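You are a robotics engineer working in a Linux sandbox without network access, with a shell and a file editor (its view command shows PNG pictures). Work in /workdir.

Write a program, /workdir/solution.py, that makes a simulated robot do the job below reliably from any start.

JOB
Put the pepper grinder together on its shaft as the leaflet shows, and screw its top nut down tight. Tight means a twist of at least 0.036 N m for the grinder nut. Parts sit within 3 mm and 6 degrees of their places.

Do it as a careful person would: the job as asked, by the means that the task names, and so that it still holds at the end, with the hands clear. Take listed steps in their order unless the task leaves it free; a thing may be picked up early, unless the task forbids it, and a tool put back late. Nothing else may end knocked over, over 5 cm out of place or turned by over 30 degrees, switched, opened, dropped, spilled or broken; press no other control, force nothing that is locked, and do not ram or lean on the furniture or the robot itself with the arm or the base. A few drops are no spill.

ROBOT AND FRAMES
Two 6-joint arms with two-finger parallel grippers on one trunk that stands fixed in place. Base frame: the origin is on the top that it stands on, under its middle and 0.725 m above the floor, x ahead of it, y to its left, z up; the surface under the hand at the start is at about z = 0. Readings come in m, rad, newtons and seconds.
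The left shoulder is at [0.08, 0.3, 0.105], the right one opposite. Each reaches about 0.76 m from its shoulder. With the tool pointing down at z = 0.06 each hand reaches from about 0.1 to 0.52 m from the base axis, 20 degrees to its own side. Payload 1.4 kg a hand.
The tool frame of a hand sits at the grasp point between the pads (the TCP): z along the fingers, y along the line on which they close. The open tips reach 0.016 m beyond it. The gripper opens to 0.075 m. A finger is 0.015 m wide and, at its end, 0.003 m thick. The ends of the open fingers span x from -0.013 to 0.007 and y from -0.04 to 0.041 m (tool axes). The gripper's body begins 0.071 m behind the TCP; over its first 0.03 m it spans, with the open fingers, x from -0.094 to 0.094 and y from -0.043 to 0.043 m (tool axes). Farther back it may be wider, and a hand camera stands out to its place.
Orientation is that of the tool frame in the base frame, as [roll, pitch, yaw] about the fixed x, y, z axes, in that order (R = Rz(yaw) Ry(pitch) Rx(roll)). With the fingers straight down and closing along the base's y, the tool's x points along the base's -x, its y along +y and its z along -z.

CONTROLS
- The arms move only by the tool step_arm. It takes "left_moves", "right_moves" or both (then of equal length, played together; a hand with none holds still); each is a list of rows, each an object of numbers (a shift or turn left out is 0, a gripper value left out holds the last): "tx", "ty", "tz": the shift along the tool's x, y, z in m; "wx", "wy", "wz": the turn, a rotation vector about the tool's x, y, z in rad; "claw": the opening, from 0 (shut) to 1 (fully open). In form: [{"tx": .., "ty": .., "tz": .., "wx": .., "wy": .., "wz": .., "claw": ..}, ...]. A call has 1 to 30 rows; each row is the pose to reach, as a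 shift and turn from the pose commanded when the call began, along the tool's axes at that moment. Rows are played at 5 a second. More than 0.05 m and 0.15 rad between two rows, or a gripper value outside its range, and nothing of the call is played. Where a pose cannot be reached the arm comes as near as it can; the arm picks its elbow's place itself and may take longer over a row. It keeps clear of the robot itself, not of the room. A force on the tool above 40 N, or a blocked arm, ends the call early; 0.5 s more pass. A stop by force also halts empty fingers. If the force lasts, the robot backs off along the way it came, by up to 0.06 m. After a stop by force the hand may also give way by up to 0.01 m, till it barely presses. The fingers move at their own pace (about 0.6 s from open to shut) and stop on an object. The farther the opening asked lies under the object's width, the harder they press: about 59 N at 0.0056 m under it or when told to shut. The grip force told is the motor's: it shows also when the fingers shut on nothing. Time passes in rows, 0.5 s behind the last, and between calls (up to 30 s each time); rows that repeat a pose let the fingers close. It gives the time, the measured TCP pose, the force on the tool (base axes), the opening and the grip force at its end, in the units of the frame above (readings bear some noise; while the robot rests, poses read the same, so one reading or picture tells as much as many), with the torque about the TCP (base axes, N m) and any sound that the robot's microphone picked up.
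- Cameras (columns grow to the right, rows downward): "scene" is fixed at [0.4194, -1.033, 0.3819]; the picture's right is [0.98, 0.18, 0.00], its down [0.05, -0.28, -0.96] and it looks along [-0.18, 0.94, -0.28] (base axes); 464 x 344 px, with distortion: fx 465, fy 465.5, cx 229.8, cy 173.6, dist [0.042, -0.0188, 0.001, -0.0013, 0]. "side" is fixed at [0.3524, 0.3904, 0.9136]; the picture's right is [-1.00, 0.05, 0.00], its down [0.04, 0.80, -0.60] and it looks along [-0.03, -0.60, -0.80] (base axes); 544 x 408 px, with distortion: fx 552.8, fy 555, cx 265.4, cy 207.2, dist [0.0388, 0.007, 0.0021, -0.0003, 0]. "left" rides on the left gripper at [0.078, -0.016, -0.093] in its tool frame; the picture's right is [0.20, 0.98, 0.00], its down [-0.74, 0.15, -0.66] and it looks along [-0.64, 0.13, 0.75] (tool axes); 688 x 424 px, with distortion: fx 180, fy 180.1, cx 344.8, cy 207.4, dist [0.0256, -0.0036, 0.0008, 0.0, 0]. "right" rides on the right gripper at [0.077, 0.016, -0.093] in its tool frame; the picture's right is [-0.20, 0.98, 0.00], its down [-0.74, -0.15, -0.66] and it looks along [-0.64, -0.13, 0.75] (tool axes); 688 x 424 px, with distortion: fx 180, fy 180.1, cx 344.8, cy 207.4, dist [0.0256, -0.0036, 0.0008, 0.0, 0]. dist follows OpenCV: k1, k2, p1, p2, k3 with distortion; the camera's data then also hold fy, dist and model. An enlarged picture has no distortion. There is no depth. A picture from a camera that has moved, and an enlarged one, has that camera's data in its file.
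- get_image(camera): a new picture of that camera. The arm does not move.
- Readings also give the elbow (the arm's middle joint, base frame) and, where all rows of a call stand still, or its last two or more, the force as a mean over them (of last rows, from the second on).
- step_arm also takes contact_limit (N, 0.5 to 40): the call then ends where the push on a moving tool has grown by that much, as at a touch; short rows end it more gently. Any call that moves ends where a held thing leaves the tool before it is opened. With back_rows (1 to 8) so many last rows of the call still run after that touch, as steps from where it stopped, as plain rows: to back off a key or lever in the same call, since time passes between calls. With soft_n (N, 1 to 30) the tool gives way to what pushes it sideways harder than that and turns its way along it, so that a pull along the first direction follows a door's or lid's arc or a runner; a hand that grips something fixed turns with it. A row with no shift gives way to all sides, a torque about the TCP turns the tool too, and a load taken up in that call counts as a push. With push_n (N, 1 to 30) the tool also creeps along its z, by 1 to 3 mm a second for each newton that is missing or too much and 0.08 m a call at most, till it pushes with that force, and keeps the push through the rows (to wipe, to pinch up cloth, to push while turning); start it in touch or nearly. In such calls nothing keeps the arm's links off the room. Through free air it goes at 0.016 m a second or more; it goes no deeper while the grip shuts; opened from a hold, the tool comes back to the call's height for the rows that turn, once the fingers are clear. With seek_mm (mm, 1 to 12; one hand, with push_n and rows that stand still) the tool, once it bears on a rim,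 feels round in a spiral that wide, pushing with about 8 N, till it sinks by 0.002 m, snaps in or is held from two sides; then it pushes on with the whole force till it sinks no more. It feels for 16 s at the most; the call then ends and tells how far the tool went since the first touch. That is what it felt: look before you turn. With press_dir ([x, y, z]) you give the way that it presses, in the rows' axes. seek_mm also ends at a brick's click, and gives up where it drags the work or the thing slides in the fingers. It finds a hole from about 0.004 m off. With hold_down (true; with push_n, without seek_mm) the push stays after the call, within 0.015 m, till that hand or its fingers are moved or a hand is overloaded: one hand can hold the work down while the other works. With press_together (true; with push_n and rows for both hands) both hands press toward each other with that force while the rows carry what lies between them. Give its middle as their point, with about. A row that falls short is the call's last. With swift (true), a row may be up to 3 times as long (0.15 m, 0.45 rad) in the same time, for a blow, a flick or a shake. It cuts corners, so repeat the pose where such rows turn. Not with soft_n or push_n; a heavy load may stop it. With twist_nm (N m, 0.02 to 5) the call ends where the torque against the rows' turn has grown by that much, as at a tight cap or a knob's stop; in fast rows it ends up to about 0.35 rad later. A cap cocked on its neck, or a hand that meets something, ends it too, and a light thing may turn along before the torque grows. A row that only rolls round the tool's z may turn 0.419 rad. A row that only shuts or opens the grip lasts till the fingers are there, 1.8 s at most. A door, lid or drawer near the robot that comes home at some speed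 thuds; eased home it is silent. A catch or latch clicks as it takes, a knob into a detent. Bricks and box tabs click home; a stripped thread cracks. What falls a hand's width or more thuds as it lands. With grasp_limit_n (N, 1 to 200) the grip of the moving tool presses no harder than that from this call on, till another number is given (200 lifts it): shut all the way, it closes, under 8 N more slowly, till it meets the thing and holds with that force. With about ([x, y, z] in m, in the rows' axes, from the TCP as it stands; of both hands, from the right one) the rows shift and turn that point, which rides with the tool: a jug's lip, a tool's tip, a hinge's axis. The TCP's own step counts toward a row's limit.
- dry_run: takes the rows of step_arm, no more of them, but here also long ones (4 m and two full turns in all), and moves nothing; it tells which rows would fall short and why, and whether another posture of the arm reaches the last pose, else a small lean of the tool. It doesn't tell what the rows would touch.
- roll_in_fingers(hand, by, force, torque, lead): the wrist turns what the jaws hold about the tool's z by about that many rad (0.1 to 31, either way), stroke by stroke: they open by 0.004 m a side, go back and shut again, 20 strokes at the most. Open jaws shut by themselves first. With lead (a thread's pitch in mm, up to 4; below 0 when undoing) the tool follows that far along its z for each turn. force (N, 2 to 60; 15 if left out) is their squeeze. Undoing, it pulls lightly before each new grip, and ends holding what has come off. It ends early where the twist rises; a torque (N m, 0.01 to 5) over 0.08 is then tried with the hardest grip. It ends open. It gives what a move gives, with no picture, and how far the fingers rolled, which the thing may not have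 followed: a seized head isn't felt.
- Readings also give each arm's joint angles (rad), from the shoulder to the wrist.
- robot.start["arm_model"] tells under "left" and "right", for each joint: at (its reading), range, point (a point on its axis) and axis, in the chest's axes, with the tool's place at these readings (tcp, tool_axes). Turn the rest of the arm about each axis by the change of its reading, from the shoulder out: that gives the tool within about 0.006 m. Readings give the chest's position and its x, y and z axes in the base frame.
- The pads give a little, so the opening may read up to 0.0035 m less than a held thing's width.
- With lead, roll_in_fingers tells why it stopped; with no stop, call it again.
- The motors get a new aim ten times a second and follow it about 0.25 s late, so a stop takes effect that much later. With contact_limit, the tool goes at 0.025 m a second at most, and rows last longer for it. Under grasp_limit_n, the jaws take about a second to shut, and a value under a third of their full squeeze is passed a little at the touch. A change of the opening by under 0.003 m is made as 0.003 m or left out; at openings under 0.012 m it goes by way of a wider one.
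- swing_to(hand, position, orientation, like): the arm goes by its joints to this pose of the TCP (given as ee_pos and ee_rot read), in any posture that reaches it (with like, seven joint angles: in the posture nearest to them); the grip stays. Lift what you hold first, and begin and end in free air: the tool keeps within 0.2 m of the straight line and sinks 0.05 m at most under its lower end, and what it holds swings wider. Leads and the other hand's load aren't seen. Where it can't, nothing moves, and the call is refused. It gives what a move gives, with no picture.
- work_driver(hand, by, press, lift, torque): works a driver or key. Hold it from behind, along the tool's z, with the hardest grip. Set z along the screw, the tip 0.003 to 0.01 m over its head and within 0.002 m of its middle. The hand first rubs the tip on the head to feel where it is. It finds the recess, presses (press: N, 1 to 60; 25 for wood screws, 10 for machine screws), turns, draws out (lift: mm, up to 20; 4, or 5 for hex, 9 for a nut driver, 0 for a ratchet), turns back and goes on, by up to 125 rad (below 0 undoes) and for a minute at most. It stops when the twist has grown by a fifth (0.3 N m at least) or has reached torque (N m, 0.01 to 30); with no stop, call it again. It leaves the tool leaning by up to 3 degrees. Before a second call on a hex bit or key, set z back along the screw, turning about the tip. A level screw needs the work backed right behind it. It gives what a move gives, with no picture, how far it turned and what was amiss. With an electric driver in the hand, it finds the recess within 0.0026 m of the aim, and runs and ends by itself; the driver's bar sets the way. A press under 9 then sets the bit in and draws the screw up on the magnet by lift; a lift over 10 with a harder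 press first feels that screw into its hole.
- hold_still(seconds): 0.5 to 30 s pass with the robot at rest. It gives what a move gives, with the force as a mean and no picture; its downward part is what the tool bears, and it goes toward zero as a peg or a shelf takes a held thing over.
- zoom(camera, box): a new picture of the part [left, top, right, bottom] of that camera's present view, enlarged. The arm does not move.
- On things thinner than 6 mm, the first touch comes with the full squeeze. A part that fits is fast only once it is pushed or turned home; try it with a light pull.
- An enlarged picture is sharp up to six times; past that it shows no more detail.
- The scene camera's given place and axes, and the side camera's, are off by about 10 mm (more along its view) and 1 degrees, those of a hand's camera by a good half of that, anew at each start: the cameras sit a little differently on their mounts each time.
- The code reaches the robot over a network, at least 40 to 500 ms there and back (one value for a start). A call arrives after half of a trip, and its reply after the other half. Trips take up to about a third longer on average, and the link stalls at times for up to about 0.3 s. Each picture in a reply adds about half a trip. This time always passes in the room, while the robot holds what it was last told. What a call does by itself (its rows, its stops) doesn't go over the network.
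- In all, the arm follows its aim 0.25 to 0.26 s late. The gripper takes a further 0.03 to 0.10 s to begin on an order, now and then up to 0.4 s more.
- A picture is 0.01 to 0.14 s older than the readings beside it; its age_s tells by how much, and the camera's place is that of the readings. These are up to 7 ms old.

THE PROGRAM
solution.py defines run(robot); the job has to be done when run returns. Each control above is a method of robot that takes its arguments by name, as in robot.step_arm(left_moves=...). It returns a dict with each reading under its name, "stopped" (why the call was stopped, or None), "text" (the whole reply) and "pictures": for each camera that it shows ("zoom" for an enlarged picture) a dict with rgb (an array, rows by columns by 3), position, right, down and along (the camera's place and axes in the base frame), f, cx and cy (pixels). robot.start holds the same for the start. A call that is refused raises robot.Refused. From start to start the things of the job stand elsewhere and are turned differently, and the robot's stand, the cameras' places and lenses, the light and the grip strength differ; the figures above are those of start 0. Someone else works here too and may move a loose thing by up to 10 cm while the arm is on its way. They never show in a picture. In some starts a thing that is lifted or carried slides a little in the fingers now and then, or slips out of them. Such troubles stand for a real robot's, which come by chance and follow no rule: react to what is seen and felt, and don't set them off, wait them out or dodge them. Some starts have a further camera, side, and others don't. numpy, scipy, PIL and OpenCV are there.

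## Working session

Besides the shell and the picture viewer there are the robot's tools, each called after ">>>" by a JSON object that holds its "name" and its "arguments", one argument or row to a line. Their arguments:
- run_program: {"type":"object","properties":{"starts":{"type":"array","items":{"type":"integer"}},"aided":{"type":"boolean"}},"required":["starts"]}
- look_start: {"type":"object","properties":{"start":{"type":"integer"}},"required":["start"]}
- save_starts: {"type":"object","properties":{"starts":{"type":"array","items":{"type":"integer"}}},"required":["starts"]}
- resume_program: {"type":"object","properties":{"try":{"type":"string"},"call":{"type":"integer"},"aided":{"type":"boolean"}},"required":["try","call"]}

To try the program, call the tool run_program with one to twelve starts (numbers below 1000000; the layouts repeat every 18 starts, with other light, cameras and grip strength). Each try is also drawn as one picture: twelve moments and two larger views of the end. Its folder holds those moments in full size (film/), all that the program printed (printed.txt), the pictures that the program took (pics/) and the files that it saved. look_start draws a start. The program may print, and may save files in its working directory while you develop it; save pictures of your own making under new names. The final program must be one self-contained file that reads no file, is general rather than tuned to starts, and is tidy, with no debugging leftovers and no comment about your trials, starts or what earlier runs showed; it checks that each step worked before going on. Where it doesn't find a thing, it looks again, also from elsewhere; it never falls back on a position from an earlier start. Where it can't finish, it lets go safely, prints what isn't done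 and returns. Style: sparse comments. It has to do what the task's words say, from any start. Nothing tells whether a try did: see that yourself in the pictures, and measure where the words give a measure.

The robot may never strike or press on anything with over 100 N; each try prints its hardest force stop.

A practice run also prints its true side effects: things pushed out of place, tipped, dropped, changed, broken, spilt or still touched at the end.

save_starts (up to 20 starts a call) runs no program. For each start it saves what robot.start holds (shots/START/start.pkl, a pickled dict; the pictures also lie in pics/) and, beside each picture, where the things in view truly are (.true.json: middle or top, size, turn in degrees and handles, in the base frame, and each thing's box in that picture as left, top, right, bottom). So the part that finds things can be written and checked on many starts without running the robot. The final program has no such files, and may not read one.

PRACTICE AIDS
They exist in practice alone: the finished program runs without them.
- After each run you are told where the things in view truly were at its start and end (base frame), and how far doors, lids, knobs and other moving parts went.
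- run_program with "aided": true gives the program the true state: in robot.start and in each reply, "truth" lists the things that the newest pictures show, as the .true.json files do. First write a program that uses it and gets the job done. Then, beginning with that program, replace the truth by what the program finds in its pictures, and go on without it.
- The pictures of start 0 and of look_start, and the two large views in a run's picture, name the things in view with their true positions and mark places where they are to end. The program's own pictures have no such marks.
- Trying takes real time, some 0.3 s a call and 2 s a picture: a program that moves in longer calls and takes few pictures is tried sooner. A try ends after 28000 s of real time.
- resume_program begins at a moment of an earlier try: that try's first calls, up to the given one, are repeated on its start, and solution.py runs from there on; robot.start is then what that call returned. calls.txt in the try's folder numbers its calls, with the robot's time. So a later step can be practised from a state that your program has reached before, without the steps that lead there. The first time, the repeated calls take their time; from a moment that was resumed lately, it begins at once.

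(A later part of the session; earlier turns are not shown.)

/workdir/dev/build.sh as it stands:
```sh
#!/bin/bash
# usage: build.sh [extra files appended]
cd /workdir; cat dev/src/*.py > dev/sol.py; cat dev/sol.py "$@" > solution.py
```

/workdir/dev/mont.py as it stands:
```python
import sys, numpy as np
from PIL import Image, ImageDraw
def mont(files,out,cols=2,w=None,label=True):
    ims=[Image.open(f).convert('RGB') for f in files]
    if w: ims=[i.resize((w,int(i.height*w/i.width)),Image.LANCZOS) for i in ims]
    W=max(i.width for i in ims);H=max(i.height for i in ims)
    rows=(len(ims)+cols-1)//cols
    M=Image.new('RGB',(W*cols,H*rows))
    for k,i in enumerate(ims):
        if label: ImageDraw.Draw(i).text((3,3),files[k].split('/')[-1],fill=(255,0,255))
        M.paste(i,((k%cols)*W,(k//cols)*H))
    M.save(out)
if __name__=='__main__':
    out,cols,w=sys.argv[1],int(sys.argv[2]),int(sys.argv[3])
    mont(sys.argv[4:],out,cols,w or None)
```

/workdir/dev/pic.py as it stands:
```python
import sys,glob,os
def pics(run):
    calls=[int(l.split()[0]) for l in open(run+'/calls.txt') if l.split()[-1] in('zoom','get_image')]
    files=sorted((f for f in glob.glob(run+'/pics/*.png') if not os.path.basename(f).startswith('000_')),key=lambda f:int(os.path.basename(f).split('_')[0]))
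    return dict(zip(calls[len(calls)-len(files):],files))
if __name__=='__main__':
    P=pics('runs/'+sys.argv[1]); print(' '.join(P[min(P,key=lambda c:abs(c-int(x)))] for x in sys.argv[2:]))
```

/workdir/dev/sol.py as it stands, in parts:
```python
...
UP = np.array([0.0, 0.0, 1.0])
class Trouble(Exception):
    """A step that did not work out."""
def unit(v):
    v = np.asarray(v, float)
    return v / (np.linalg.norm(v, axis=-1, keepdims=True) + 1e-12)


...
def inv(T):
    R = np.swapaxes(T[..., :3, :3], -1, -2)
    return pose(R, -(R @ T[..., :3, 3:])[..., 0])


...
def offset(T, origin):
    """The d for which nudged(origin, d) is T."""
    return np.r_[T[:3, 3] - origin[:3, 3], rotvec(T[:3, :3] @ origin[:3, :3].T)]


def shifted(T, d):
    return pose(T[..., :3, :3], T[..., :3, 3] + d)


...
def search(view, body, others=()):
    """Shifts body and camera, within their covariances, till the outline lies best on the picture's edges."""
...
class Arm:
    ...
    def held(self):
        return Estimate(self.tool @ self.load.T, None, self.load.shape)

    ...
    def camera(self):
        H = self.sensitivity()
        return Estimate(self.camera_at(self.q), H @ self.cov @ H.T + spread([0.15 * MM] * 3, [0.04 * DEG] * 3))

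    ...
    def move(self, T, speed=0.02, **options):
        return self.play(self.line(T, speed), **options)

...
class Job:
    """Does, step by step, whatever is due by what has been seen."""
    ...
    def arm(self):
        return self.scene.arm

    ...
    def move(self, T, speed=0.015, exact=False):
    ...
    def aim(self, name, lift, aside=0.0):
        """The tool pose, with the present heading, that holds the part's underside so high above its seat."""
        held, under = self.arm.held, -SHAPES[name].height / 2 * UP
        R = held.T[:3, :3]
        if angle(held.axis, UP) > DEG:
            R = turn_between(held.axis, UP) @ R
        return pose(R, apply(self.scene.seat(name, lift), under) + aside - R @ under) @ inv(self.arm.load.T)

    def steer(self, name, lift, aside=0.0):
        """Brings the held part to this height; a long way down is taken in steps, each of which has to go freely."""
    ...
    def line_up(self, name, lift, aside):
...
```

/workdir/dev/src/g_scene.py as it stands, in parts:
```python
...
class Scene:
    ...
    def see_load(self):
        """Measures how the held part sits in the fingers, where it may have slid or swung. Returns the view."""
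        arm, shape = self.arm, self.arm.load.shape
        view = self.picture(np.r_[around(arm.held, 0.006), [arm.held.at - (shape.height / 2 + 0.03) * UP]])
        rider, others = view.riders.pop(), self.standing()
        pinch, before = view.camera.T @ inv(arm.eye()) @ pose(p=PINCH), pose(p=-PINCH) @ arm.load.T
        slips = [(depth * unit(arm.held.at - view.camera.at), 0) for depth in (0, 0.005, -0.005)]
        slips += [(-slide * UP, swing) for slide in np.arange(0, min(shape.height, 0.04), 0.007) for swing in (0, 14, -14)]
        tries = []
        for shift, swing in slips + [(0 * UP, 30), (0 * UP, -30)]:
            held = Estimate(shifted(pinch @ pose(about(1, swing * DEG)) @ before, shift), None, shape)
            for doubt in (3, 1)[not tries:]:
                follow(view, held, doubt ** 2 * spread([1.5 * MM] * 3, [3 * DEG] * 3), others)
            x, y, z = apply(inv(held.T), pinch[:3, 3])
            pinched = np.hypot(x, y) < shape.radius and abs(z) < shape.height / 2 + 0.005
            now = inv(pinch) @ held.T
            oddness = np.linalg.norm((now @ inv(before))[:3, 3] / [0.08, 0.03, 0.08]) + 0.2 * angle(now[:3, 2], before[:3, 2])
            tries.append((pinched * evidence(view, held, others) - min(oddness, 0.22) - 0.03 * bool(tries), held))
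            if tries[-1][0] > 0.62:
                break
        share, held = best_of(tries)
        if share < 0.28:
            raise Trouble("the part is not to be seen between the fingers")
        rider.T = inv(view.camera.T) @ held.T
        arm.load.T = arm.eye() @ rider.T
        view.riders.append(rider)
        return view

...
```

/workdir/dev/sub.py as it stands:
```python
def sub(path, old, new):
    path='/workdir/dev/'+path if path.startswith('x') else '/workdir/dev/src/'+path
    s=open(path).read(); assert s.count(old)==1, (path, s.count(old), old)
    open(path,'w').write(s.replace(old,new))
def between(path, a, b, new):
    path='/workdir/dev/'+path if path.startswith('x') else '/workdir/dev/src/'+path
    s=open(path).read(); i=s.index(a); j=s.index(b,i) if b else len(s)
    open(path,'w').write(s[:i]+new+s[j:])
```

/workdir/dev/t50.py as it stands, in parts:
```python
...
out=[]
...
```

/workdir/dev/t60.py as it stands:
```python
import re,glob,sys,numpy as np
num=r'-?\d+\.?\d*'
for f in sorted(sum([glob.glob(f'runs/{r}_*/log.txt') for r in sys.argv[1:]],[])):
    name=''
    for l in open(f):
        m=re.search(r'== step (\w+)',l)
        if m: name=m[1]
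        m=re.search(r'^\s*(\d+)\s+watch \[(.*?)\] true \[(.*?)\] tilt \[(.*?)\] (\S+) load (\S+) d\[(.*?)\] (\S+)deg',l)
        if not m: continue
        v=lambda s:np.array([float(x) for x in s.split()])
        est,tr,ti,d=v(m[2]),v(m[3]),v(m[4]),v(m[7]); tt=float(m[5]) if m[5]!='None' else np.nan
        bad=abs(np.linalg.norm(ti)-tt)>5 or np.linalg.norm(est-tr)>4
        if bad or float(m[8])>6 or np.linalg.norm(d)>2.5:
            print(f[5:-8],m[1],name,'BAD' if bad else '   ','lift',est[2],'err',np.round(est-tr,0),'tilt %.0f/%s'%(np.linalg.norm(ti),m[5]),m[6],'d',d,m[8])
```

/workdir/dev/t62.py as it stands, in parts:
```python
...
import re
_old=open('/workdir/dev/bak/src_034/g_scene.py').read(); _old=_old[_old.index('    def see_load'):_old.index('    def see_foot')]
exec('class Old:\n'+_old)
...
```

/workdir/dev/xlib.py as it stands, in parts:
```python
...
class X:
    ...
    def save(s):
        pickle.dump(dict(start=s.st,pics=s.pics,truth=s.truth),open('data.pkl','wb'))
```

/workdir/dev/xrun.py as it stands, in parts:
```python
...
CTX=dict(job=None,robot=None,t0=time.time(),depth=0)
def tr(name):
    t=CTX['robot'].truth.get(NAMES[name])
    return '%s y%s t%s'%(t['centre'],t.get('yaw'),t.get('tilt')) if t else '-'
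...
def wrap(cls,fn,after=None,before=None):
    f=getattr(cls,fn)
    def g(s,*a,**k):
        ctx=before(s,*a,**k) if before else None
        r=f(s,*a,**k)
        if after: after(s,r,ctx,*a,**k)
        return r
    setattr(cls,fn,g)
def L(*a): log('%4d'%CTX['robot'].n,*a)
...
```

```bash
cd /workdir && cat > /tmp/e.py <<'EOF'
exec(open('/workdir/dev/sub.py').read())
sub('g_scene.py','''        if share < 0.28:
            raise Trouble("the part is not to be seen''','''        if share < 0.22:
            raise Trouble("the part is not to be seen''')
EOF
python /tmp/e.py && cat > dev/exp12.py <<'EOF'


# dev only: a wrong in-hand estimate at the first try of some parts, so that they land on the shaft's tip
_pg=Job.pass_gate; FOOLED=set()
def _fool(s,name,gate,slide):
    if name in ('cone','collar','guide') and name not in FOOLED:
        FOOLED.add(name); s.line_up(name,gate+.002,0.0)
        s.arm.load.T=inv(s.arm.tool)@shifted(s.arm.held.T,.0055*unit(s.arm.camera().axis*[1,1,0])-.006*UP)
        s.steer(name,gate+.002); s.move(s.aim(name,gate-.0045),.002); L('  FOOLED',name,tr(name),'foot',tr('foot')); return
    return _pg(s,name,gate,slide)
Job.pass_gate=_fool
def _st2(s,r,c,T,speed=.015,exact=False):
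    if speed==.006 and s.arm.load: L('  stepdown off',np.round(offset(s.arm.tool,T)[:3]*1e3,1),'F',CTX['robot'].last[s.arm.side+'_force'],tr(s.todo[0]),'foot',tr('foot'))
wrap(Job,'move',_st2)
EOF
bash dev/build.sh dev/xjob.py dev/xrun.py dev/exp12.py
```

```text
(no output)
```

>>> {"name": "run_program", "arguments": {
  "starts": [1008,1015,269,279],
  "aided": true
}}

```text
start 1008: the program ran to its end; ended at 973 s after 640 calls; force stops 0; side effects: none; picture: runs/042_start1008/film.png
truly, at the start (base frame, m): grinding cone middle [0.371, -0.392, 0.022], turned 109.0 degrees; grinding ring middle [0.518, -0.272, 0.021], turned 83.0 degrees; grinder barrel middle [0.255, -0.075, 0.05], turned 110.0 degrees; shaft guide middle [0.356, -0.278, 0.02], turned -123.0 degrees; drive collar middle [0.374, -0.042, 0.02], turned -102.0 degrees; grinder head middle [0.438, -0.18, 0.028], turned -60.0 degrees; grinder nut middle [0.281, -0.32, 0.021], turned -179.0 degrees; grinder foot middle [0.332, -0.163, 0.08], turned -45.0 degrees; grinder board middle [0.325, -0.17, 0.006], turned -45.0 degrees; utility room door lever middle [0.416, 0.549, 0.296], turned to -0.0 degrees (shut 0.0, open 40.0); grinder leaflet middle [0.537, 0.018, 0.133], turned -47.0 degrees
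truly, at the end (base frame, m): grinding cone middle [0.339, -0.157, 0.036], turned 102.0 degrees; grinding ring middle [0.338, -0.158, 0.035], turned 64.0 degrees; grinder barrel middle [0.339, -0.157, 0.063], turned 150.0 degrees; shaft guide middle [0.34, -0.157, 0.1], turned -75.0 degrees; drive collar middle [0.339, -0.157, 0.116], turned -66.0 degrees; grinder head middle [0.339, -0.157, 0.123], turned -20.0 degrees; grinder nut middle [0.339, -0.157, 0.147], turned -89.0 degrees; utility room door lever middle [0.416, 0.549, 0.296], turned to -0.0 degrees (shut 0.0, open 40.0); grinder leaflet middle [0.537, 0.018, 0.133], turned -47.0 degrees
truly, parts that move: utility room door lever turns from 0 (shut) to 40 (open) degrees: -0 at the start, -0 to -0 on the way, -0 at the end
Setback: the cone does not slide down
Setback: the guide does not slide down
The grinder is put together and its nut is tight.

start 1015: the program ran to its end; ended at 884 s after 662 calls; force stops 0; side effects: none; picture: runs/042_start1015/film.png
truly, at the start (base frame, m): grinding cone middle [0.279, -0.202, 0.022], turned -124.0 degrees; grinding ring middle [0.5, -0.153, 0.021], turned 28.0 degrees; grinder barrel middle [0.457, -0.078, 0.05], turned 86.0 degrees; shaft guide middle [0.394, -0.316, 0.02], turned 13.0 degrees; drive collar middle [0.412, 0.017, 0.02], turned -31.0 degrees; grinder head middle [0.313, -0.078, 0.028], turned 156.0 degrees; grinder nut middle [0.499, -0.408, 0.009], turned -95.0 degrees; grinder foot middle [0.403, -0.163, 0.08], turned -45.0 degrees; grinder board middle [0.396, -0.17, 0.006], turned -45.0 degrees; grinder leaflet middle [0.541, 0.068, 0.133], turned -44.0 degrees
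truly, at the end (base frame, m): grinding cone middle [0.408, -0.156, 0.036], turned -79.0 degrees; grinding ring middle [0.407, -0.156, 0.035], turned -69.0 degrees; grinder barrel middle [0.406, -0.156, 0.063], turned 101.0 degrees; shaft guide middle [0.407, -0.155, 0.1], turned 10.0 degrees; drive collar middle [0.408, -0.155, 0.116], turned -73.0 degrees; grinder head middle [0.408, -0.155, 0.123], turned 167.0 degrees; grinder nut middle [0.408, -0.155, 0.147], turned -34.0 degrees; grinder leaflet middle [0.541, 0.068, 0.133], turned -44.0 degrees
truly, parts that move: utility room door lever turns from 0 (shut) to 40 (open) degrees: -0 at the start, -0 to -0 on the way, -0 at the end
Setback: the cone does not slide down
Setback: the guide does not slide down
Setback: the collar does not slide down
The grinder is put together and its nut is tight.

start 269: the program ran to its end; ended at 911 s after 711 calls; force stops 0; side effects: none; picture: runs/042_start269/film.png
truly, at the start (base frame, m): grinding cone middle [0.3, -0.106, 0.01], turned 139.0 degrees; grinding ring middle [0.27, 0.157, 0.021], turned 17.0 degrees; grinder barrel middle [0.246, 0.051, 0.05], turned 75.0 degrees; shaft guide middle [0.48, -0.08, 0.02], turned -140.0 degrees; drive collar middle [0.292, 0.107, 0.02], turned 18.0 degrees; grinder head middle [0.521, 0.183, 0.028], turned -28.0 degrees; grinder nut middle [0.375, -0.023, 0.021], turned -126.0 degrees; grinder leaflet middle [0.415, 0.353, 0.133], turned -1.0 degrees; grinder foot middle [0.35, 0.07, 0.08], turned 0.0 degrees; grinder board middle [0.35, 0.06, 0.006], turned 0.0 degrees
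truly, at the end (base frame, m): grinding cone middle [0.356, 0.075, 0.036], turned 118.0 degrees; grinding ring middle [0.357, 0.075, 0.035], turned 58.0 degrees; grinder barrel middle [0.357, 0.075, 0.063], turned 119.0 degrees; shaft guide middle [0.357, 0.075, 0.1], turned -90.0 degrees; grinder head middle [0.357, 0.075, 0.123], turned -103.0 degrees; grinder nut middle [0.357, 0.075, 0.147], turned -153.0 degrees; grinder leaflet middle [0.415, 0.353, 0.133], turned -1.0 degrees; grinder foot middle [0.357, 0.075, 0.08], turned -18.0 degrees; grinder board middle [0.35, 0.06, 0.006], turned 0.0 degrees
Setback: the cone does not slide down
Setback: the guide does not slide down
The grinder is put together and its nut is tight.

start 279: the program ran to its end; ended at 1114 s after 745 calls; force stops 0; side effects: none; picture: runs/042_start279/film.png
truly, at the start (base frame, m): grinding cone middle [0.359, -0.432, 0.01], turned -29.0 degrees; grinding ring middle [0.506, -0.304, 0.021], turned 121.0 degrees; grinder barrel middle [0.314, -0.107, 0.05], turned 83.0 degrees; shaft guide middle [0.508, -0.42, 0.02], turned 13.0 degrees; drive collar middle [0.405, -0.008, 0.008], turned 136.0 degrees; grinder head middle [0.477, -0.19, 0.028], turned -57.0 degrees; grinder nut middle [0.385, -0.51, 0.009], turned 133.0 degrees; utility room door lever middle [0.487, 0.479, 0.296], turned to -0.0 degrees (shut 0.0, open 40.0); grinder leaflet middle [0.597, -0.039, 0.133], turned -45.0 degrees; grinder board middle [0.396, -0.24, 0.006], turned -45.0 degrees; grinder foot middle [0.403, -0.233, 0.08], turned -45.0 degrees
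truly, at the end (base frame, m): grinding cone middle [0.409, -0.23, 0.036], turned -48.0 degrees; grinding ring middle [0.409, -0.23, 0.035], turned 127.0 degrees; grinder barrel middle [0.408, -0.23, 0.063], turned 98.0 degrees; shaft guide middle [0.408, -0.23, 0.1], turned 43.0 degrees; drive collar middle [0.409, -0.23, 0.116], turned -6.0 degrees; grinder head middle [0.408, -0.23, 0.123], turned -13.0 degrees; grinder nut middle [0.409, -0.23, 0.147], turned 75.0 degrees; utility room door lever middle [0.487, 0.479, 0.296], turned to -0.0 degrees (shut 0.0, open 40.0); grinder leaflet middle [0.597, -0.039, 0.133], turned -45.0 degrees
truly, parts that move: utility room door lever turns from 0 (shut) to 40 (open) degrees: -0 at the start, -0 to -0 on the way, -0 at the end
Setback: the cone does not slide down
Setback: the guide does not slide down
Setback: the collar does not slide down
The grinder is put together and its nut is tight.
```

```bash
cd /workdir; for d in runs/042_*; do echo == $d; grep -A1 FOOLED $d/log.txt | grep -v "^--" | cut -c1-150; grep "measure collar\|measure head" $d/log.txt | cut -c1-120; grep -A9 "step head .*load" $d/log.txt | grep "mount\|watch" | head -2 | cut -c1-130; done; python - <<'EOF'
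import re,glob,numpy as np
z=[]
for f in glob.glob('/workdir/runs/042_*/log.txt'):
    for l in open(f):
        m=re.search(r'stepdown off \[(.*?)\]',l)
        if m: z.append([float(x) for x in m[1].split()])
z=np.array(z); print(len(z),np.sort(z[:,2])[-22:], np.percentile(np.hypot(z[:,0],z[:,1]),[50,90]))
EOF
python dev/t60.py 042 | grep -v "/17[89]\|/180" | cut -c1-140
```

```text
== runs/042_start1008
 113   FOOLED cone [0.328, -0.167, 0.159] y157.0 t1 foot [0.332, -0.163, 0.08] y-45.0 t0
   MOVED 114 grinder foot [0.332, -0.163, 0.08] [0.337, -0.159, 0.082] 5
 306   FOOLED guide [0.329, -0.161, 0.158] y-67.0 t0 foot [0.336, -0.16, 0.08] y-49.0 t0
 307   stepdown off [6.6 3.5 8.6] F [-1.0, -1.1, 9.1] [0.338, -0.156, 0.157] y-67.0 t3 foot [0.34, -0.158, 0.081] y-49.0 t4
 386   FOOLED collar [0.331, -0.161, 0.159] y-57.0 t0 foot [0.337, -0.16, 0.08] y-49.0 t0
 387   stepdown off [2.8 0.7 2.3] F [1.9, -0.1, 0.6] [0.335, -0.16, 0.15] y-58.0 t1 foot [0.336, -0.16, 0.08] y-49.0 t1
 396   measure collar above 0.3 beside 0.6 aslant 0.9 [0.68, 0.09] | truth [0.336, -0.16, 0.116] y-60.0 t0 foot [0.337, 
 451   measure head above -0.6 beside 1.6 aslant 2.6 [0.74, 0.2, 0.1, 0.17] | truth [0.337, -0.161, 0.124] y-14.0 t0 foo
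 411   mount score 0.99 lean 38 slide 0
 417   watch [ 1.8 -1.6 64.5] true [ 2. -2. 64.] tilt [ 0.1 -0.2] 0 load 0.78/1 d[-0.  -0.   0.1] 0.2deg foot 0.65/313 0.48/43 d[-
== runs/042_start1015
 103   FOOLED cone [0.399, -0.164, 0.161] y-52.0 t0 foot [0.403, -0.163, 0.08] y-45.0 t0
 104   stepdown off [5.5 3.3 6.8] F [2.6, 1.0, 4.8] [0.404, -0.162, 0.158] y-52.0 t3 foot [0.405, -0.162, 0.081] y-45.0 t2
 299   FOOLED guide [0.398, -0.162, 0.157] y63.0 t0 foot [0.404, -0.162, 0.08] y-46.0 t0
 300   stepdown off [8.  2.5 9.5] F [1.5, -0.4, 9.3] [0.408, -0.159, 0.157] y62.0 t3 foot [0.409, -0.161, 0.082] y-46.0 t4
 384   FOOLED collar [0.397, -0.163, 0.158] y-51.0 t1 foot [0.404, -0.162, 0.08] y-46.0 t0
   MOVED 385 shaft guide [0.404, -0.161, 0.1] [0.41, -0.159, 0.102] 4
 414   measure collar above -0.6 beside 1.5 aslant 0.8 [0.69, 0.16] | truth [0.404, -0.162, 0.116] y-45.0 t0 foot [0.404
 469   measure head above -0.6 beside 1.7 aslant 1.5 [0.76, 0.13, 0.04, 0.14] | truth [0.404, -0.162, 0.124] y-160.0 t0 
 428   mount score 0.99 lean 38 slide 0
 434   watch [-3.6 -1.1 61. ] true [-5. -1. 61.] tilt [-2.2 -0.3] 2 load 0.80/1 d[0.5 0.  0.1] 2.0deg foot 0.27/271 0.47/53 0.76/2
== runs/042_start269
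 104   FOOLED cone [0.348, 0.065, 0.159] y139.0 t0 foot [0.35, 0.07, 0.08] y0.0 t0
 105   stepdown off [4.3 6.3 8.6] F [-2.8, -1.6, 3.5] [0.352, 0.072, 0.158] y139.0 t3 foot [0.352, 0.074, 0.081] y0.0 t4
 324   FOOLED guide [0.347, 0.068, 0.157] y-86.0 t0 foot [0.35, 0.073, 0.08] y-3.0 t0
 325   stepdown off [4.3 5.  8.9] F [0.1, 0.8, 7.0] [0.352, 0.075, 0.156] y-85.0 t3 foot [0.352, 0.075, 0.081] y-3.0 t2
 426   FOOLED collar [0.346, 0.07, 0.157] y22.0 t0 foot [0.35, 0.073, 0.08] y-3.0 t0
 427   stepdown off [2.7 2.4 1.3] F [2.2, 3.6, 0.8] [0.348, 0.072, 0.148] y22.0 t1 foot [0.349, 0.072, 0.08] y-3.0 t0
 437   measure collar above -0.7 beside 1.2 aslant 0.4 [0.64, 0.12] | truth [0.349, 0.072, 0.116] y16.0 t0 foot [0.35, 0
 513   measure head above -0.1 beside 1.1 aslant 1.1 [0.74, 0.34, 0.03, 0.23] | truth [0.35, 0.072, 0.124] y-88.0 t0 foo
 465   mount score 0.99 lean 38 slide 0
 471   watch [ 0.7  3.9 65.2] true [ 1.  2. 65.] tilt [0.1 0.5] 0 load 0.80/1 d[ 0.1 -0.1 -0.2] 0.5deg foot 0.76/325 0.51/44 d[ 0.
== runs/042_start279
 106   FOOLED cone [0.396, -0.234, 0.158] y-64.0 t0 foot [0.403, -0.233, 0.08] y-45.0 t0
   MOVED 107 grinder foot [0.403, -0.233, 0.08] [0.409, -0.232, 0.082] 5
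 283   FOOLED guide [0.398, -0.232, 0.158] y59.0 t0 foot [0.404, -0.233, 0.08] y-44.0 t0
 284   stepdown off [8.7 0.9 8.4] F [1.1, 0.9, 8.4] [0.409, -0.23, 0.157] y59.0 t4 foot [0.409, -0.232, 0.082] y-44.0 t4
 403   FOOLED collar [0.399, -0.232, 0.157] y2.0 t179 foot [0.405, -0.233, 0.08] y-44.0 t0
   MOVED 404 shaft guide [0.405, -0.233, 0.1] [0.411, -0.232, 0.102] 4
 438   measure collar above -0.0 beside 0.8 aslant 0.8 [0.65, 0.17] | truth [0.405, -0.233, 0.116] y2.0 t180 foot [0.405
 508   measure head above 0.1 beside 0.2 aslant 1.5 [0.76, 0.35, 0.22, 0.21] | truth [0.406, -0.233, 0.124] y-6.0 t0 foo
 453   mount score 0.81 lean 45 slide 0
 459   watch [ 0.4 -0.2 60.9] true [ 1.  0. 61.] tilt [-0.1 -0.5] 1 load 0.78/1 d[ 0.  -0.  -0.1] 0.2deg foot 0.71/521 0.57/51 d[ 
181 [ 1.3  1.3  1.3  1.4  1.4  1.6  1.8  2.1  2.3  2.3  2.4  3.1  6.8  8.4
  8.4  8.6  8.6  8.9  9.   9.5  9.6 10.6] [0.67082039 1.83847763]
042_start1008 122 cone     lift 150.8 err [-0. -0.  1.] tilt 3/3 0.63/27 d [ 0.3  0.7 -6.9] 2.6
042_start1008 314 guide     lift 84.6 err [ 1. -0. -0.] tilt 0/0 0.71/27 d [ 0.4  0.7 -7.9] 0.3
042_start1015 111 cone     lift 150.5 err [ 0. -0.  0.] tilt 0/0 0.44/27 d [-0.8  0.7 -8. ] 0.0
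042_start1015 308 guide     lift 84.0 err [-0. -1.  1.] tilt 0/0 0.74/27 d [ 0.6  0.7 -8. ] 0.3
042_start1015 392 collar     lift 66.9 err [-1.  0.  1.] tilt 0/1 0.77/3 d [ 1.9  0.8 -8.1] 0.3
042_start269 112 cone     lift 148.5 err [-0. -0.  0.] tilt 0/0 0.66/27 d [-0.3  0.8 -8.1] 0.2
042_start269 333 guide     lift 87.2 err [0. 0. 1.] tilt 0/0 0.75/27 d [ 0.6  0.7 -8.3] 0.1
042_start279 115 cone     lift 150.9 err [1. 0. 1.] tilt 1/1 0.54/27 d [-0.4  0.7 -8. ] 0.3
042_start279 292 guide     lift 84.9 err [-0.  0. -0.] tilt 1/1 0.75/27 d [ 0.6  0.7 -8.1] 0.2
```

```bash
cd /workdir && grep -n "ALIKE_ENDS =" dev/sol.py; grep -n "found collar\|track collar" runs/042_start279/log.txt runs/042_start1008/log.txt | cut -c1-150; python - <<'EOF'
import sys; sys.path.insert(0,'/workdir/dev')
from pic import pics
from mont import mont
import re
fs=[]
for run in ('042_start1008','042_start279'):
    P=pics('/workdir/runs/'+run); L=open('/workdir/runs/%s/log.txt'%run).read()
    f=int(re.findall(r'(\d+)\s+found collar',L)[-1]); t=int(re.findall(r'(\d+)\s+track collar',L)[-1]); m=int(re.findall(r'(\d+)\s+measure collar',L)[-1])
    fs+=[P[f],P[t],P[m-1]]
mont(fs,'/tmp/col.png',3,440)
EOF
```

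```text
1039:ALIKE_ENDS = ("ring", "collar")
runs/042_start279/log.txt:16:  66   found collar [412.91  -8.02   7.86] tilt 90 err [ 0.43 -0.6  -0.14] | truth [0.405, -0.008, 0.008] y136.0 t90 shar
runs/042_start279/log.txt:144: 329   track collar 0.63 moved [-2.2 -0.5  0.6] err [-1.7 -1.1  0.5]
runs/042_start279/log.txt:145: 331   track collar 0.70 moved [-1.3  0.6 -0.2] err [-3.  -0.5  0.3]
runs/042_start279/log.txt:154: 365   found collar [ 303.82 -142.26   19.95] tilt 0 err [ 0.01 -0.18 -0.05] | truth [0.298, -0.144, 0.02] y-44.0 t180 s
runs/042_start279/log.txt:157: 371   track collar 0.78 moved [-0.8  0.5  0.4] err [-0.8  0.3  0.3]
runs/042_start279/log.txt:158: 373   track collar 0.76 moved [-0.1 -0.4 -0.3] err [-0.9 -0.1  0. ]
runs/042_start1008/log.txt:16:  67   found collar [371.6  -46.71  19.95] tilt 0 err [ 0.11 -0.27 -0.05] | truth [0.374, -0.042, 0.02] y-102.0 t0 share
runs/042_start1008/log.txt:145: 358   track collar 0.77 moved [-0.8 -0.1  0.9] err [-0.7 -0.4  0.9]
runs/042_start1008/log.txt:146: 360   track collar 0.74 moved [ 1.2 -1.5 -0.2] err [ 0.5 -1.9  0.7]
```

View /tmp/col.png

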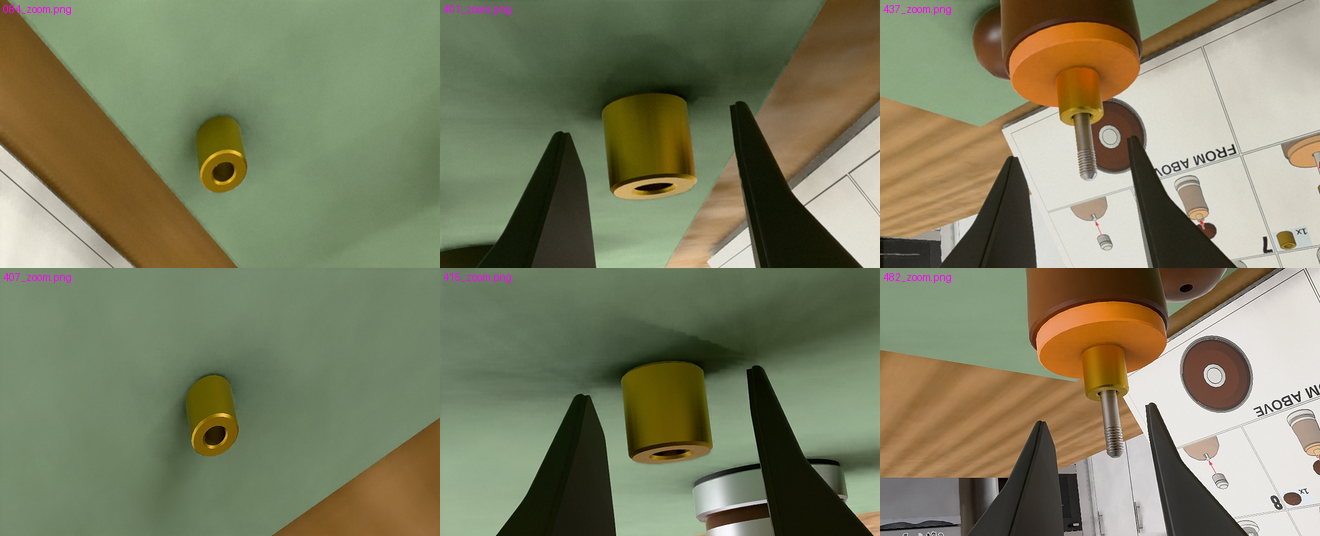

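```bash
cd /workdir && bash dev/build.sh && python dev/lint.py && cp solution.py dev/bak/solution_043.py && cp -r dev/src dev/bak/src_043 && diff dev/bak/solution_034.py solution.py
```

```text
undefined []
unused []
unread attrs []
unknown attrs ['Refused', 'as_matrix', 'as_rotvec', 'choice', 'default_rng', 'dijkstra', 'equations', 'from_euler', 'from_matrix', 'from_rotvec', 'get_image', 'neighbors', 'simplices', 'start', 'step_arm', 'uniform']
lines 2172 long []
285c285
< HELD_AT = dict(cone=0.0078, ring=0.0084, barrel=0.032, guide=0.0135, collar=0.008, head=0.011, nut=0.0082)
---
> HELD_AT = dict(cone=0.0078, ring=0.0084, barrel=0.032, guide=0.0135, collar=0.008, head=0.008, nut=0.0082)
1340c1340
<         pinch = view.camera.T @ inv(arm.eye()) @ pose(p=PINCH)
---
>         pinch, before = view.camera.T @ inv(arm.eye()) @ pose(p=PINCH), pose(p=-PINCH) @ arm.load.T
1345,1346c1345
<             swung = pinch @ pose(about(1, swing * DEG)) @ pose(p=-PINCH) @ arm.load.T
<             held = Estimate(shifted(swung, shift), None, shape)
---
>             held = Estimate(shifted(pinch @ pose(about(1, swing * DEG)) @ before, shift), None, shape)
1351,1352c1350,1353
<             tries.append((pinched * evidence(view, held, others) - 0.04 * bool(tries), held))
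<             if tries[-1][0] > 0.65:
---
>             now = inv(pinch) @ held.T
>             oddness = np.linalg.norm((now @ inv(before))[:3, 3] / [0.08, 0.03, 0.08]) + 0.2 * angle(now[:3, 2], before[:3, 2])
>             tries.append((pinched * evidence(view, held, others) - min(oddness, 0.22) - 0.03 * bool(tries), held))
>             if tries[-1][0] > 0.62:
1355c1356
<         if share < 0.28:
---
>         if share < 0.22:
1902c1903,1910
<         for k in range(6):
---
>         """Brings the held part to this height; a long way down is taken in steps, each of which has to go freely."""
>         while self.lift(name) > lift + 0.015:
>             goal = self.lift(name) - 0.011
>             self.move(self.aim(name, goal, aside), 0.006)
>             if self.lift(name) > goal + 0.006:
>                 self.move(shifted(self.arm.tool, 0.02 * UP))
>                 raise Trouble(f"the {name} does not slide down")
>         for _ in range(6):
1957d1964
<             self.move(self.aim(name, slide), 0.01)
```

>>> {"name": "run_program", "arguments": {
  "starts": [1026,1027,1028,1029,1030,1031,1032,1033,1034]
}}

```text
start 1026: the program ran to its end; ended at 875 s after 591 calls; force stops 0; side effects: none; picture: runs/043_start1026/film.png
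truly, at the start (base frame, m): grinding cone middle [0.371, -0.392, 0.022], turned 109.0 degrees; grinding ring middle [0.518, -0.272, 0.021], turned 83.0 degrees; grinder barrel middle [0.255, -0.075, 0.05], turned 110.0 degrees; shaft guide middle [0.356, -0.278, 0.02], turned -123.0 degrees; drive collar middle [0.374, -0.042, 0.02], turned -102.0 degrees; grinder head middle [0.438, -0.18, 0.028], turned -60.0 degrees; grinder nut middle [0.281, -0.32, 0.021], turned -179.0 degrees; grinder foot middle [0.332, -0.163, 0.08], turned -45.0 degrees; grinder board middle [0.325, -0.17, 0.006], turned -45.0 degrees; utility room door lever middle [0.416, 0.549, 0.296], turned to -0.0 degrees (shut 0.0, open 40.0); grinder leaflet middle [0.537, 0.018, 0.133], turned -47.0 degrees
truly, at the end (base frame, m): grinding cone middle [0.336, -0.158, 0.036], turned 139.0 degrees; grinding ring middle [0.336, -0.158, 0.035], turned 48.0 degrees; grinder barrel middle [0.336, -0.158, 0.063], turned 139.0 degrees; shaft guide middle [0.335, -0.157, 0.1], turned -80.0 degrees; drive collar middle [0.335, -0.157, 0.116], turned -79.0 degrees; grinder head middle [0.335, -0.157, 0.123], turned -20.0 degrees; grinder nut middle [0.335, -0.158, 0.147], turned -102.0 degrees; utility room door lever middle [0.416, 0.549, 0.296], turned to -0.0 degrees (shut 0.0, open 40.0); grinder leaflet middle [0.537, 0.018, 0.133], turned -47.0 degrees
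truly, parts that move: utility room door lever turns from 0 (shut) to 40 (open) degrees: -0 at the start, -0 to -0 on the way, -0 at the end
Setback: the foot is not where it was
The grinder is put together and its nut is tight.

start 1027: the program ran to its end; ended at 852 s after 596 calls; force stops 0; side effects: none; picture: runs/043_start1027/film.png
truly, at the start (base frame, m): grinding cone middle [0.28, -0.141, 0.022], turned -104.0 degrees; grinding ring middle [0.412, -0.223, 0.021], turned -30.0 degrees; grinder barrel middle [0.395, -0.004, 0.05], turned 24.0 degrees; shaft guide middle [0.286, -0.259, 0.02], turned 68.0 degrees; drive collar middle [0.259, 0.13, 0.02], turned -75.0 degrees; grinder head middle [0.448, -0.164, 0.028], turned 117.0 degrees; grinder nut middle [0.139, -0.016, 0.021], turned 45.0 degrees; grinder foot middle [0.332, -0.092, 0.08], turned -45.0 degrees; grinder board middle [0.325, -0.099, 0.006], turned -45.0 degrees; grinder leaflet middle [0.511, 0.106, 0.133], turned -47.0 degrees
truly, at the end (base frame, m): grinding cone middle [0.334, -0.086, 0.036], turned -69.0 degrees; grinding ring middle [0.333, -0.086, 0.035], turned -106.0 degrees; grinder barrel middle [0.332, -0.086, 0.063], turned 60.0 degrees; shaft guide middle [0.333, -0.086, 0.1], turned 120.0 degrees; drive collar middle [0.334, -0.086, 0.116], turned 145.0 degrees; grinder head middle [0.334, -0.086, 0.123], turned 152.0 degrees; grinder nut middle [0.334, -0.086, 0.147], turned -39.0 degrees; grinder leaflet middle [0.511, 0.106, 0.133], turned -47.0 degrees
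truly, parts that move: utility room door lever turns from 0 (shut) to 40 (open) degrees: -0 at the start, -0 to -0 on the way, -0 at the end
The grinder is put together and its nut is tight.

start 1028: the program ran to its end; ended at 975 s after 679 calls; force stops 0; side effects: none; picture: runs/043_start1028/film.png
truly, at the start (base frame, m): grinding cone middle [0.233, -0.217, 0.022], turned 108.0 degrees; grinding ring middle [0.492, -0.173, 0.021], turned -78.0 degrees; grinder barrel middle [0.183, 0.03, 0.05], turned -124.0 degrees; shaft guide middle [0.418, -0.377, 0.008], turned -71.0 degrees; drive collar middle [0.221, -0.076, 0.02], turned -131.0 degrees; grinder head middle [0.385, -0.103, 0.028], turned -176.0 degrees; grinder nut middle [0.293, -0.364, 0.009], turned -93.0 degrees; grinder foot middle [0.297, -0.127, 0.08], turned -45.0 degrees; grinder board middle [0.29, -0.134, 0.006], turned -45.0 degrees; grinder leaflet middle [0.511, 0.039, 0.133], turned -48.0 degrees
truly, at the end (base frame, m): grinding cone middle [0.3, -0.12, 0.036], turned -165.0 degrees; grinding ring middle [0.3, -0.119, 0.035], turned -107.0 degrees; grinder barrel middle [0.3, -0.12, 0.063], turned 117.0 degrees; shaft guide middle [0.299, -0.12, 0.1], turned -19.0 degrees; drive collar middle [0.299, -0.12, 0.116], turned 142.0 degrees; grinder head middle [0.299, -0.12, 0.123], turned 85.0 degrees; grinder nut middle [0.299, -0.12, 0.147], turned -94.0 degrees; grinder leaflet middle [0.511, 0.039, 0.133], turned -48.0 degrees; grinder foot middle [0.299, -0.12, 0.08], turned -59.0 degrees
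truly, parts that move: utility room door lever turns from 0 (shut) to 40 (open) degrees: -0 at the start, -0 to -0 on the way, -0 at the end
The grinder is put together and its nut is tight.

start 1029: the program ran to its end; ended at 960 s after 650 calls; force stops 0; side effects: none; picture: runs/043_start1029/film.png
truly, at the start (base frame, m): grinding cone middle [0.268, -0.189, 0.022], turned 29.0 degrees; grinding ring middle [0.544, -0.166, 0.021], turned 96.0 degrees; grinder barrel middle [0.248, 0.207, 0.025], turned 20.0 degrees; shaft guide middle [0.338, -0.256, 0.02], turned -156.0 degrees; drive collar middle [0.287, 0.058, 0.02], turned -133.0 degrees; grinder head middle [0.376, 0.025, 0.028], turned 76.0 degrees; grinder nut middle [0.1, -0.04, 0.021], turned 90.0 degrees; grinder foot middle [0.332, -0.092, 0.08], turned -45.0 degrees; grinder board middle [0.325, -0.099, 0.006], turned -45.0 degrees; grinder leaflet middle [0.558, 0.081, 0.133], turned -46.0 degrees; box leaflet middle [0.197, 0.416, -0.212], turned -45.0 degrees
truly, at the end (base frame, m): grinding cone middle [0.335, -0.086, 0.036], turned 64.0 degrees; grinding ring middle [0.335, -0.086, 0.035], turned 144.0 degrees; grinder barrel middle [0.334, -0.086, 0.063], turned -114.0 degrees; shaft guide middle [0.335, -0.086, 0.1], turned -99.0 degrees; drive collar middle [0.335, -0.086, 0.116], turned 102.0 degrees; grinder head middle [0.334, -0.086, 0.123], turned -36.0 degrees; grinder nut middle [0.334, -0.086, 0.147], turned -3.0 degrees; grinder leaflet middle [0.558, 0.081, 0.133], turned -46.0 degrees; grinder foot middle [0.334, -0.086, 0.08], turned -55.0 degrees; grinder board middle [0.325, -0.099, 0.006], turned -45.0 degrees; box leaflet middle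 [0.197, 0.416, -0.212], turned -45.0 degrees
truly, parts that move: utility room door lever turns from 0 (shut) to 40 (open) degrees: -0 at the start, -0 to -0 on the way, -0 at the end
The grinder is put together and its nut is tight.

start 1030: the program ran to its end; ended at 1342 s after 895 calls; force stops 0; side effects: none; picture: runs/043_start1030/film.png
truly, at the start (base frame, m): grinding cone middle [0.409, -0.371, 0.022], turned -13.0 degrees; grinding ring middle [0.505, -0.165, 0.021], turned -121.0 degrees; grinder barrel middle [0.221, -0.025, 0.05], turned -172.0 degrees; shaft guide middle [0.361, -0.302, 0.02], turned -5.0 degrees; drive collar middle [0.429, -0.059, 0.02], turned -79.0 degrees; grinder head middle [0.33, -0.049, 0.028], turned 18.0 degrees; grinder nut middle [0.336, -0.175, 0.021], turned -136.0 degrees; grinder foot middle [0.368, -0.127, 0.08], turned -45.0 degrees; grinder board middle [0.361, -0.134, 0.006], turned -45.0 degrees; grinder leaflet middle [0.565, 0.048, 0.133], turned -46.0 degrees
truly, at the end (base frame, m): grinding cone middle [0.373, -0.119, 0.036], turned 32.0 degrees; grinding ring middle [0.374, -0.119, 0.035], turned 161.0 degrees; grinder barrel middle [0.373, -0.119, 0.063], turned 75.0 degrees; shaft guide middle [0.373, -0.12, 0.1], turned 39.0 degrees; drive collar middle [0.373, -0.12, 0.116], turned -50.0 degrees; grinder head middle [0.373, -0.12, 0.123], turned 53.0 degrees; grinder nut middle [0.373, -0.12, 0.147], turned 90.0 degrees; grinder leaflet middle [0.565, 0.048, 0.133], turned -46.0 degrees; grinder foot middle [0.373, -0.12, 0.08], turned -57.0 degrees; grinder board middle [0.361, -0.134, 0.006], turned -45.0 degrees
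truly, parts that move: utility room door lever turns from 0 (shut) to 40 (open) degrees: -0 at the start, -0 to -0 on the way, -0 at the end
Setback: the nut does not go down
Setback: the nut is not on the shaft
The grinder is put together and its nut is tight.

start 1031: the program ran to its end; ended at 1034 s after 618 calls; force stops 0; side effects: none; picture: runs/043_start1031/film.png
truly, at the start (base frame, m): grinding cone middle [0.416, -0.368, 0.022], turned -98.0 degrees; grinding ring middle [0.576, -0.216, 0.021], turned 165.0 degrees; grinder barrel middle [0.325, -0.004, 0.05], turned 27.0 degrees; shaft guide middle [0.325, -0.339, 0.02], turned -69.0 degrees; drive collar middle [0.251, -0.131, 0.02], turned -169.0 degrees; grinder head middle [0.378, -0.066, 0.028], turned -8.0 degrees; grinder nut middle [0.289, -0.265, 0.021], turned 160.0 degrees; grinder foot middle [0.368, -0.198, 0.08], turned -45.0 degrees; grinder board middle [0.361, -0.205, 0.006], turned -45.0 degrees; grinder leaflet middle [0.562, -0.004, 0.133], turned -45.0 degrees; box leaflet middle [0.232, 0.31, -0.212], turned -45.0 degrees
truly, at the end (base frame, m): grinding ring middle [0.371, -0.194, 0.035], turned -156.0 degrees; grinder barrel middle [0.371, -0.194, 0.063], turned 38.0 degrees; shaft guide middle [0.371, -0.193, 0.1], turned -33.0 degrees; drive collar middle [0.371, -0.193, 0.116], turned -132.0 degrees; grinder head middle [0.371, -0.193, 0.123], turned -6.0 degrees; grinder nut middle [0.371, -0.192, 0.147], turned -133.0 degrees; grinder leaflet middle [0.562, -0.004, 0.133], turned -45.0 degrees; box leaflet middle [0.232, 0.31, -0.212], turned -45.0 degrees
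truly, parts that move: utility room door lever turns from 0 (shut) to 40 (open) degrees: -0 at the start, -0 to -0 on the way, -0 at the end
Setback: the arm was stopped
The grinder is put together and its nut is tight.

start 1032: the program ran to its end; ended at 1029 s after 692 calls; force stops 0; side effects: none; picture: runs/043_start1032/film.png
truly, at the start (base frame, m): grinding cone middle [0.378, -0.051, 0.022], turned 26.0 degrees; grinding ring middle [0.651, 0.079, 0.021], turned 167.0 degrees; grinder barrel middle [0.341, 0.114, 0.05], turned -85.0 degrees; shaft guide middle [0.501, -0.084, 0.02], turned -88.0 degrees; drive collar middle [0.275, 0.22, 0.008], turned -141.0 degrees; grinder head middle [0.507, 0.158, 0.028], turned 67.0 degrees; grinder nut middle [0.416, -0.104, 0.009], turned -99.0 degrees; grinder leaflet middle [0.449, 0.349, 0.133], turned -1.0 degrees; grinder foot middle [0.45, 0.07, 0.08], turned 0.0 degrees; grinder board middle [0.45, 0.06, 0.006], turned 0.0 degrees
truly, at the end (base frame, m): grinding cone middle [0.456, 0.069, 0.036], turned 48.0 degrees; grinding ring middle [0.456, 0.069, 0.035], turned 169.0 degrees; grinder barrel middle [0.457, 0.069, 0.063], turned -123.0 degrees; shaft guide middle [0.456, 0.07, 0.1], turned -122.0 degrees; drive collar middle [0.456, 0.07, 0.116], turned 165.0 degrees; grinder head middle [0.456, 0.07, 0.123], turned 19.0 degrees; grinder nut middle [0.456, 0.07, 0.147], turned -27.0 degrees; grinder leaflet middle [0.449, 0.349, 0.133], turned -1.0 degrees
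The grinder is put together and its nut is tight.

start 1033: the program ran to its end; ended at 833 s after 613 calls; force stops 0; side effects: none; picture: runs/043_start1033/film.png
truly, at the start (base frame, m): grinding cone middle [0.279, -0.202, 0.022], turned -124.0 degrees; grinding ring middle [0.5, -0.153, 0.021], turned 28.0 degrees; grinder barrel middle [0.457, -0.078, 0.05], turned 86.0 degrees; shaft guide middle [0.394, -0.316, 0.02], turned 13.0 degrees; drive collar middle [0.412, 0.017, 0.02], turned -31.0 degrees; grinder head middle [0.313, -0.078, 0.028], turned 156.0 degrees; grinder nut middle [0.499, -0.408, 0.009], turned -95.0 degrees; grinder foot middle [0.403, -0.163, 0.08], turned -45.0 degrees; grinder board middle [0.396, -0.17, 0.006], turned -45.0 degrees; grinder leaflet middle [0.541, 0.068, 0.133], turned -44.0 degrees
truly, at the end (base frame, m): grinding cone middle [0.405, -0.165, 0.036], turned -97.0 degrees; grinding ring middle [0.406, -0.165, 0.035], turned -58.0 degrees; grinder barrel middle [0.406, -0.164, 0.063], turned 112.0 degrees; shaft guide middle [0.406, -0.164, 0.1], turned 42.0 degrees; drive collar middle [0.405, -0.164, 0.116], turned -61.0 degrees; grinder head middle [0.406, -0.164, 0.123], turned -178.0 degrees; grinder nut middle [0.405, -0.165, 0.147], turned -36.0 degrees; grinder leaflet middle [0.541, 0.068, 0.133], turned -44.0 degrees
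truly, parts that move: utility room door lever turns from 0 (shut) to 40 (open) degrees: -0 at the start, -0 to -0 on the way, -0 at the end
The grinder is put together and its nut is tight.

start 1034: the program ran to its end; ended at 944 s after 653 calls; force stops 0; side effects: none; picture: runs/043_start1034/film.png
truly, at the start (base frame, m): grinding cone middle [0.161, -0.145, 0.022], turned -63.0 degrees; grinding ring middle [0.344, -0.228, 0.021], turned 166.0 degrees; grinder barrel middle [0.229, -0.014, 0.05], turned 17.0 degrees; shaft guide middle [0.217, -0.197, 0.02], turned 57.0 degrees; drive collar middle [0.379, 0.02, 0.008], turned -47.0 degrees; grinder head middle [0.497, -0.179, 0.028], turned -1.0 degrees; grinder nut middle [0.278, -0.349, 0.009], turned 21.0 degrees; grinder foot middle [0.297, -0.127, 0.08], turned -45.0 degrees; grinder board middle [0.29, -0.134, 0.006], turned -45.0 degrees; grinder leaflet middle [0.492, 0.068, 0.133], turned -47.0 degrees
truly, at the end (base frame, m): grinding cone middle [0.3, -0.121, 0.036], turned -30.0 degrees; grinding ring middle [0.3, -0.12, 0.035], turned 133.0 degrees; grinder barrel middle [0.3, -0.12, 0.063], turned -71.0 degrees; shaft guide middle [0.299, -0.12, 0.1], turned 91.0 degrees; drive collar middle [0.299, -0.121, 0.116], turned -68.0 degrees; grinder head middle [0.299, -0.121, 0.123], turned 57.0 degrees; grinder nut middle [0.3, -0.121, 0.147], turned 28.0 degrees; grinder leaflet middle [0.492, 0.068, 0.133], turned -47.0 degrees; grinder foot middle [0.3, -0.121, 0.08], turned -57.0 degrees; grinder board middle [0.29, -0.134, 0.006], turned -45.0 degrees
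truly, parts that move: utility room door lever turns from 0 (shut) to 40 (open) degrees: -0 at the start, -0 to -0 on the way, -0 at the end
Setback: the arm was stopped on its way
The grinder is put together and its nut is tight.
```

```bash
cd /workdir && cmp solution.py dev/bak/solution_043.py; cat > dev/seq.py <<'EOF'
import sys
d,a,b=sys.argv[1],int(sys.argv[2]),int(sys.argv[3])
t0=0;out=[]
for l in (l.split() for l in open('/workdir/runs/'+d+'/calls.txt')):
    n,t,k=int(l[0]),float(l[1]),l[3]
    out.append(('[%d]'%n if n%10==0 else '')+({'get_image':'I','zoom':'z'}.get(k) or '%.1f'%(t-t0))); t0=t
print(d,' '.join(out[a:b]))
EOF
cat > dev/strip.py <<'EOF'
import sys; sys.path.insert(0,'/workdir/dev')
from pic import pics
from PIL import Image,ImageDraw
run,a,b=sys.argv[1],int(sys.argv[2]),int(sys.argv[3]); w=int(sys.argv[5]) if len(sys.argv)>5 else 140
P=pics('/workdir/runs/'+run); C=[c for c in sorted(P) if a<=c<=b and 'zoom' in P[c] and not (c-1 in P and 'zoom' in P[c-1])]
h=int(w*.62); cols=1400//w; M=Image.new('RGB',(cols*w,h*((len(C)+cols-1)//cols)))
for k,c in enumerate(C):
    i=Image.open(P[c]).convert('RGB').rotate(180).resize((w,h),Image.LANCZOS); ImageDraw.Draw(i).text((2,2),str(c),fill=(255,0,255)); M.paste(i,(k%cols*w,k//cols*h))
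M.save(sys.argv[4])
EOF
python dev/strip.py 043_start1031 60 520 /tmp/s1031.png; python dev/strip.py 043_start1034 60 560 /tmp/s1034.png; python dev/strip.py 043_start1030 420 800 /tmp/s1030.png 175
```

```text
(no output)
```

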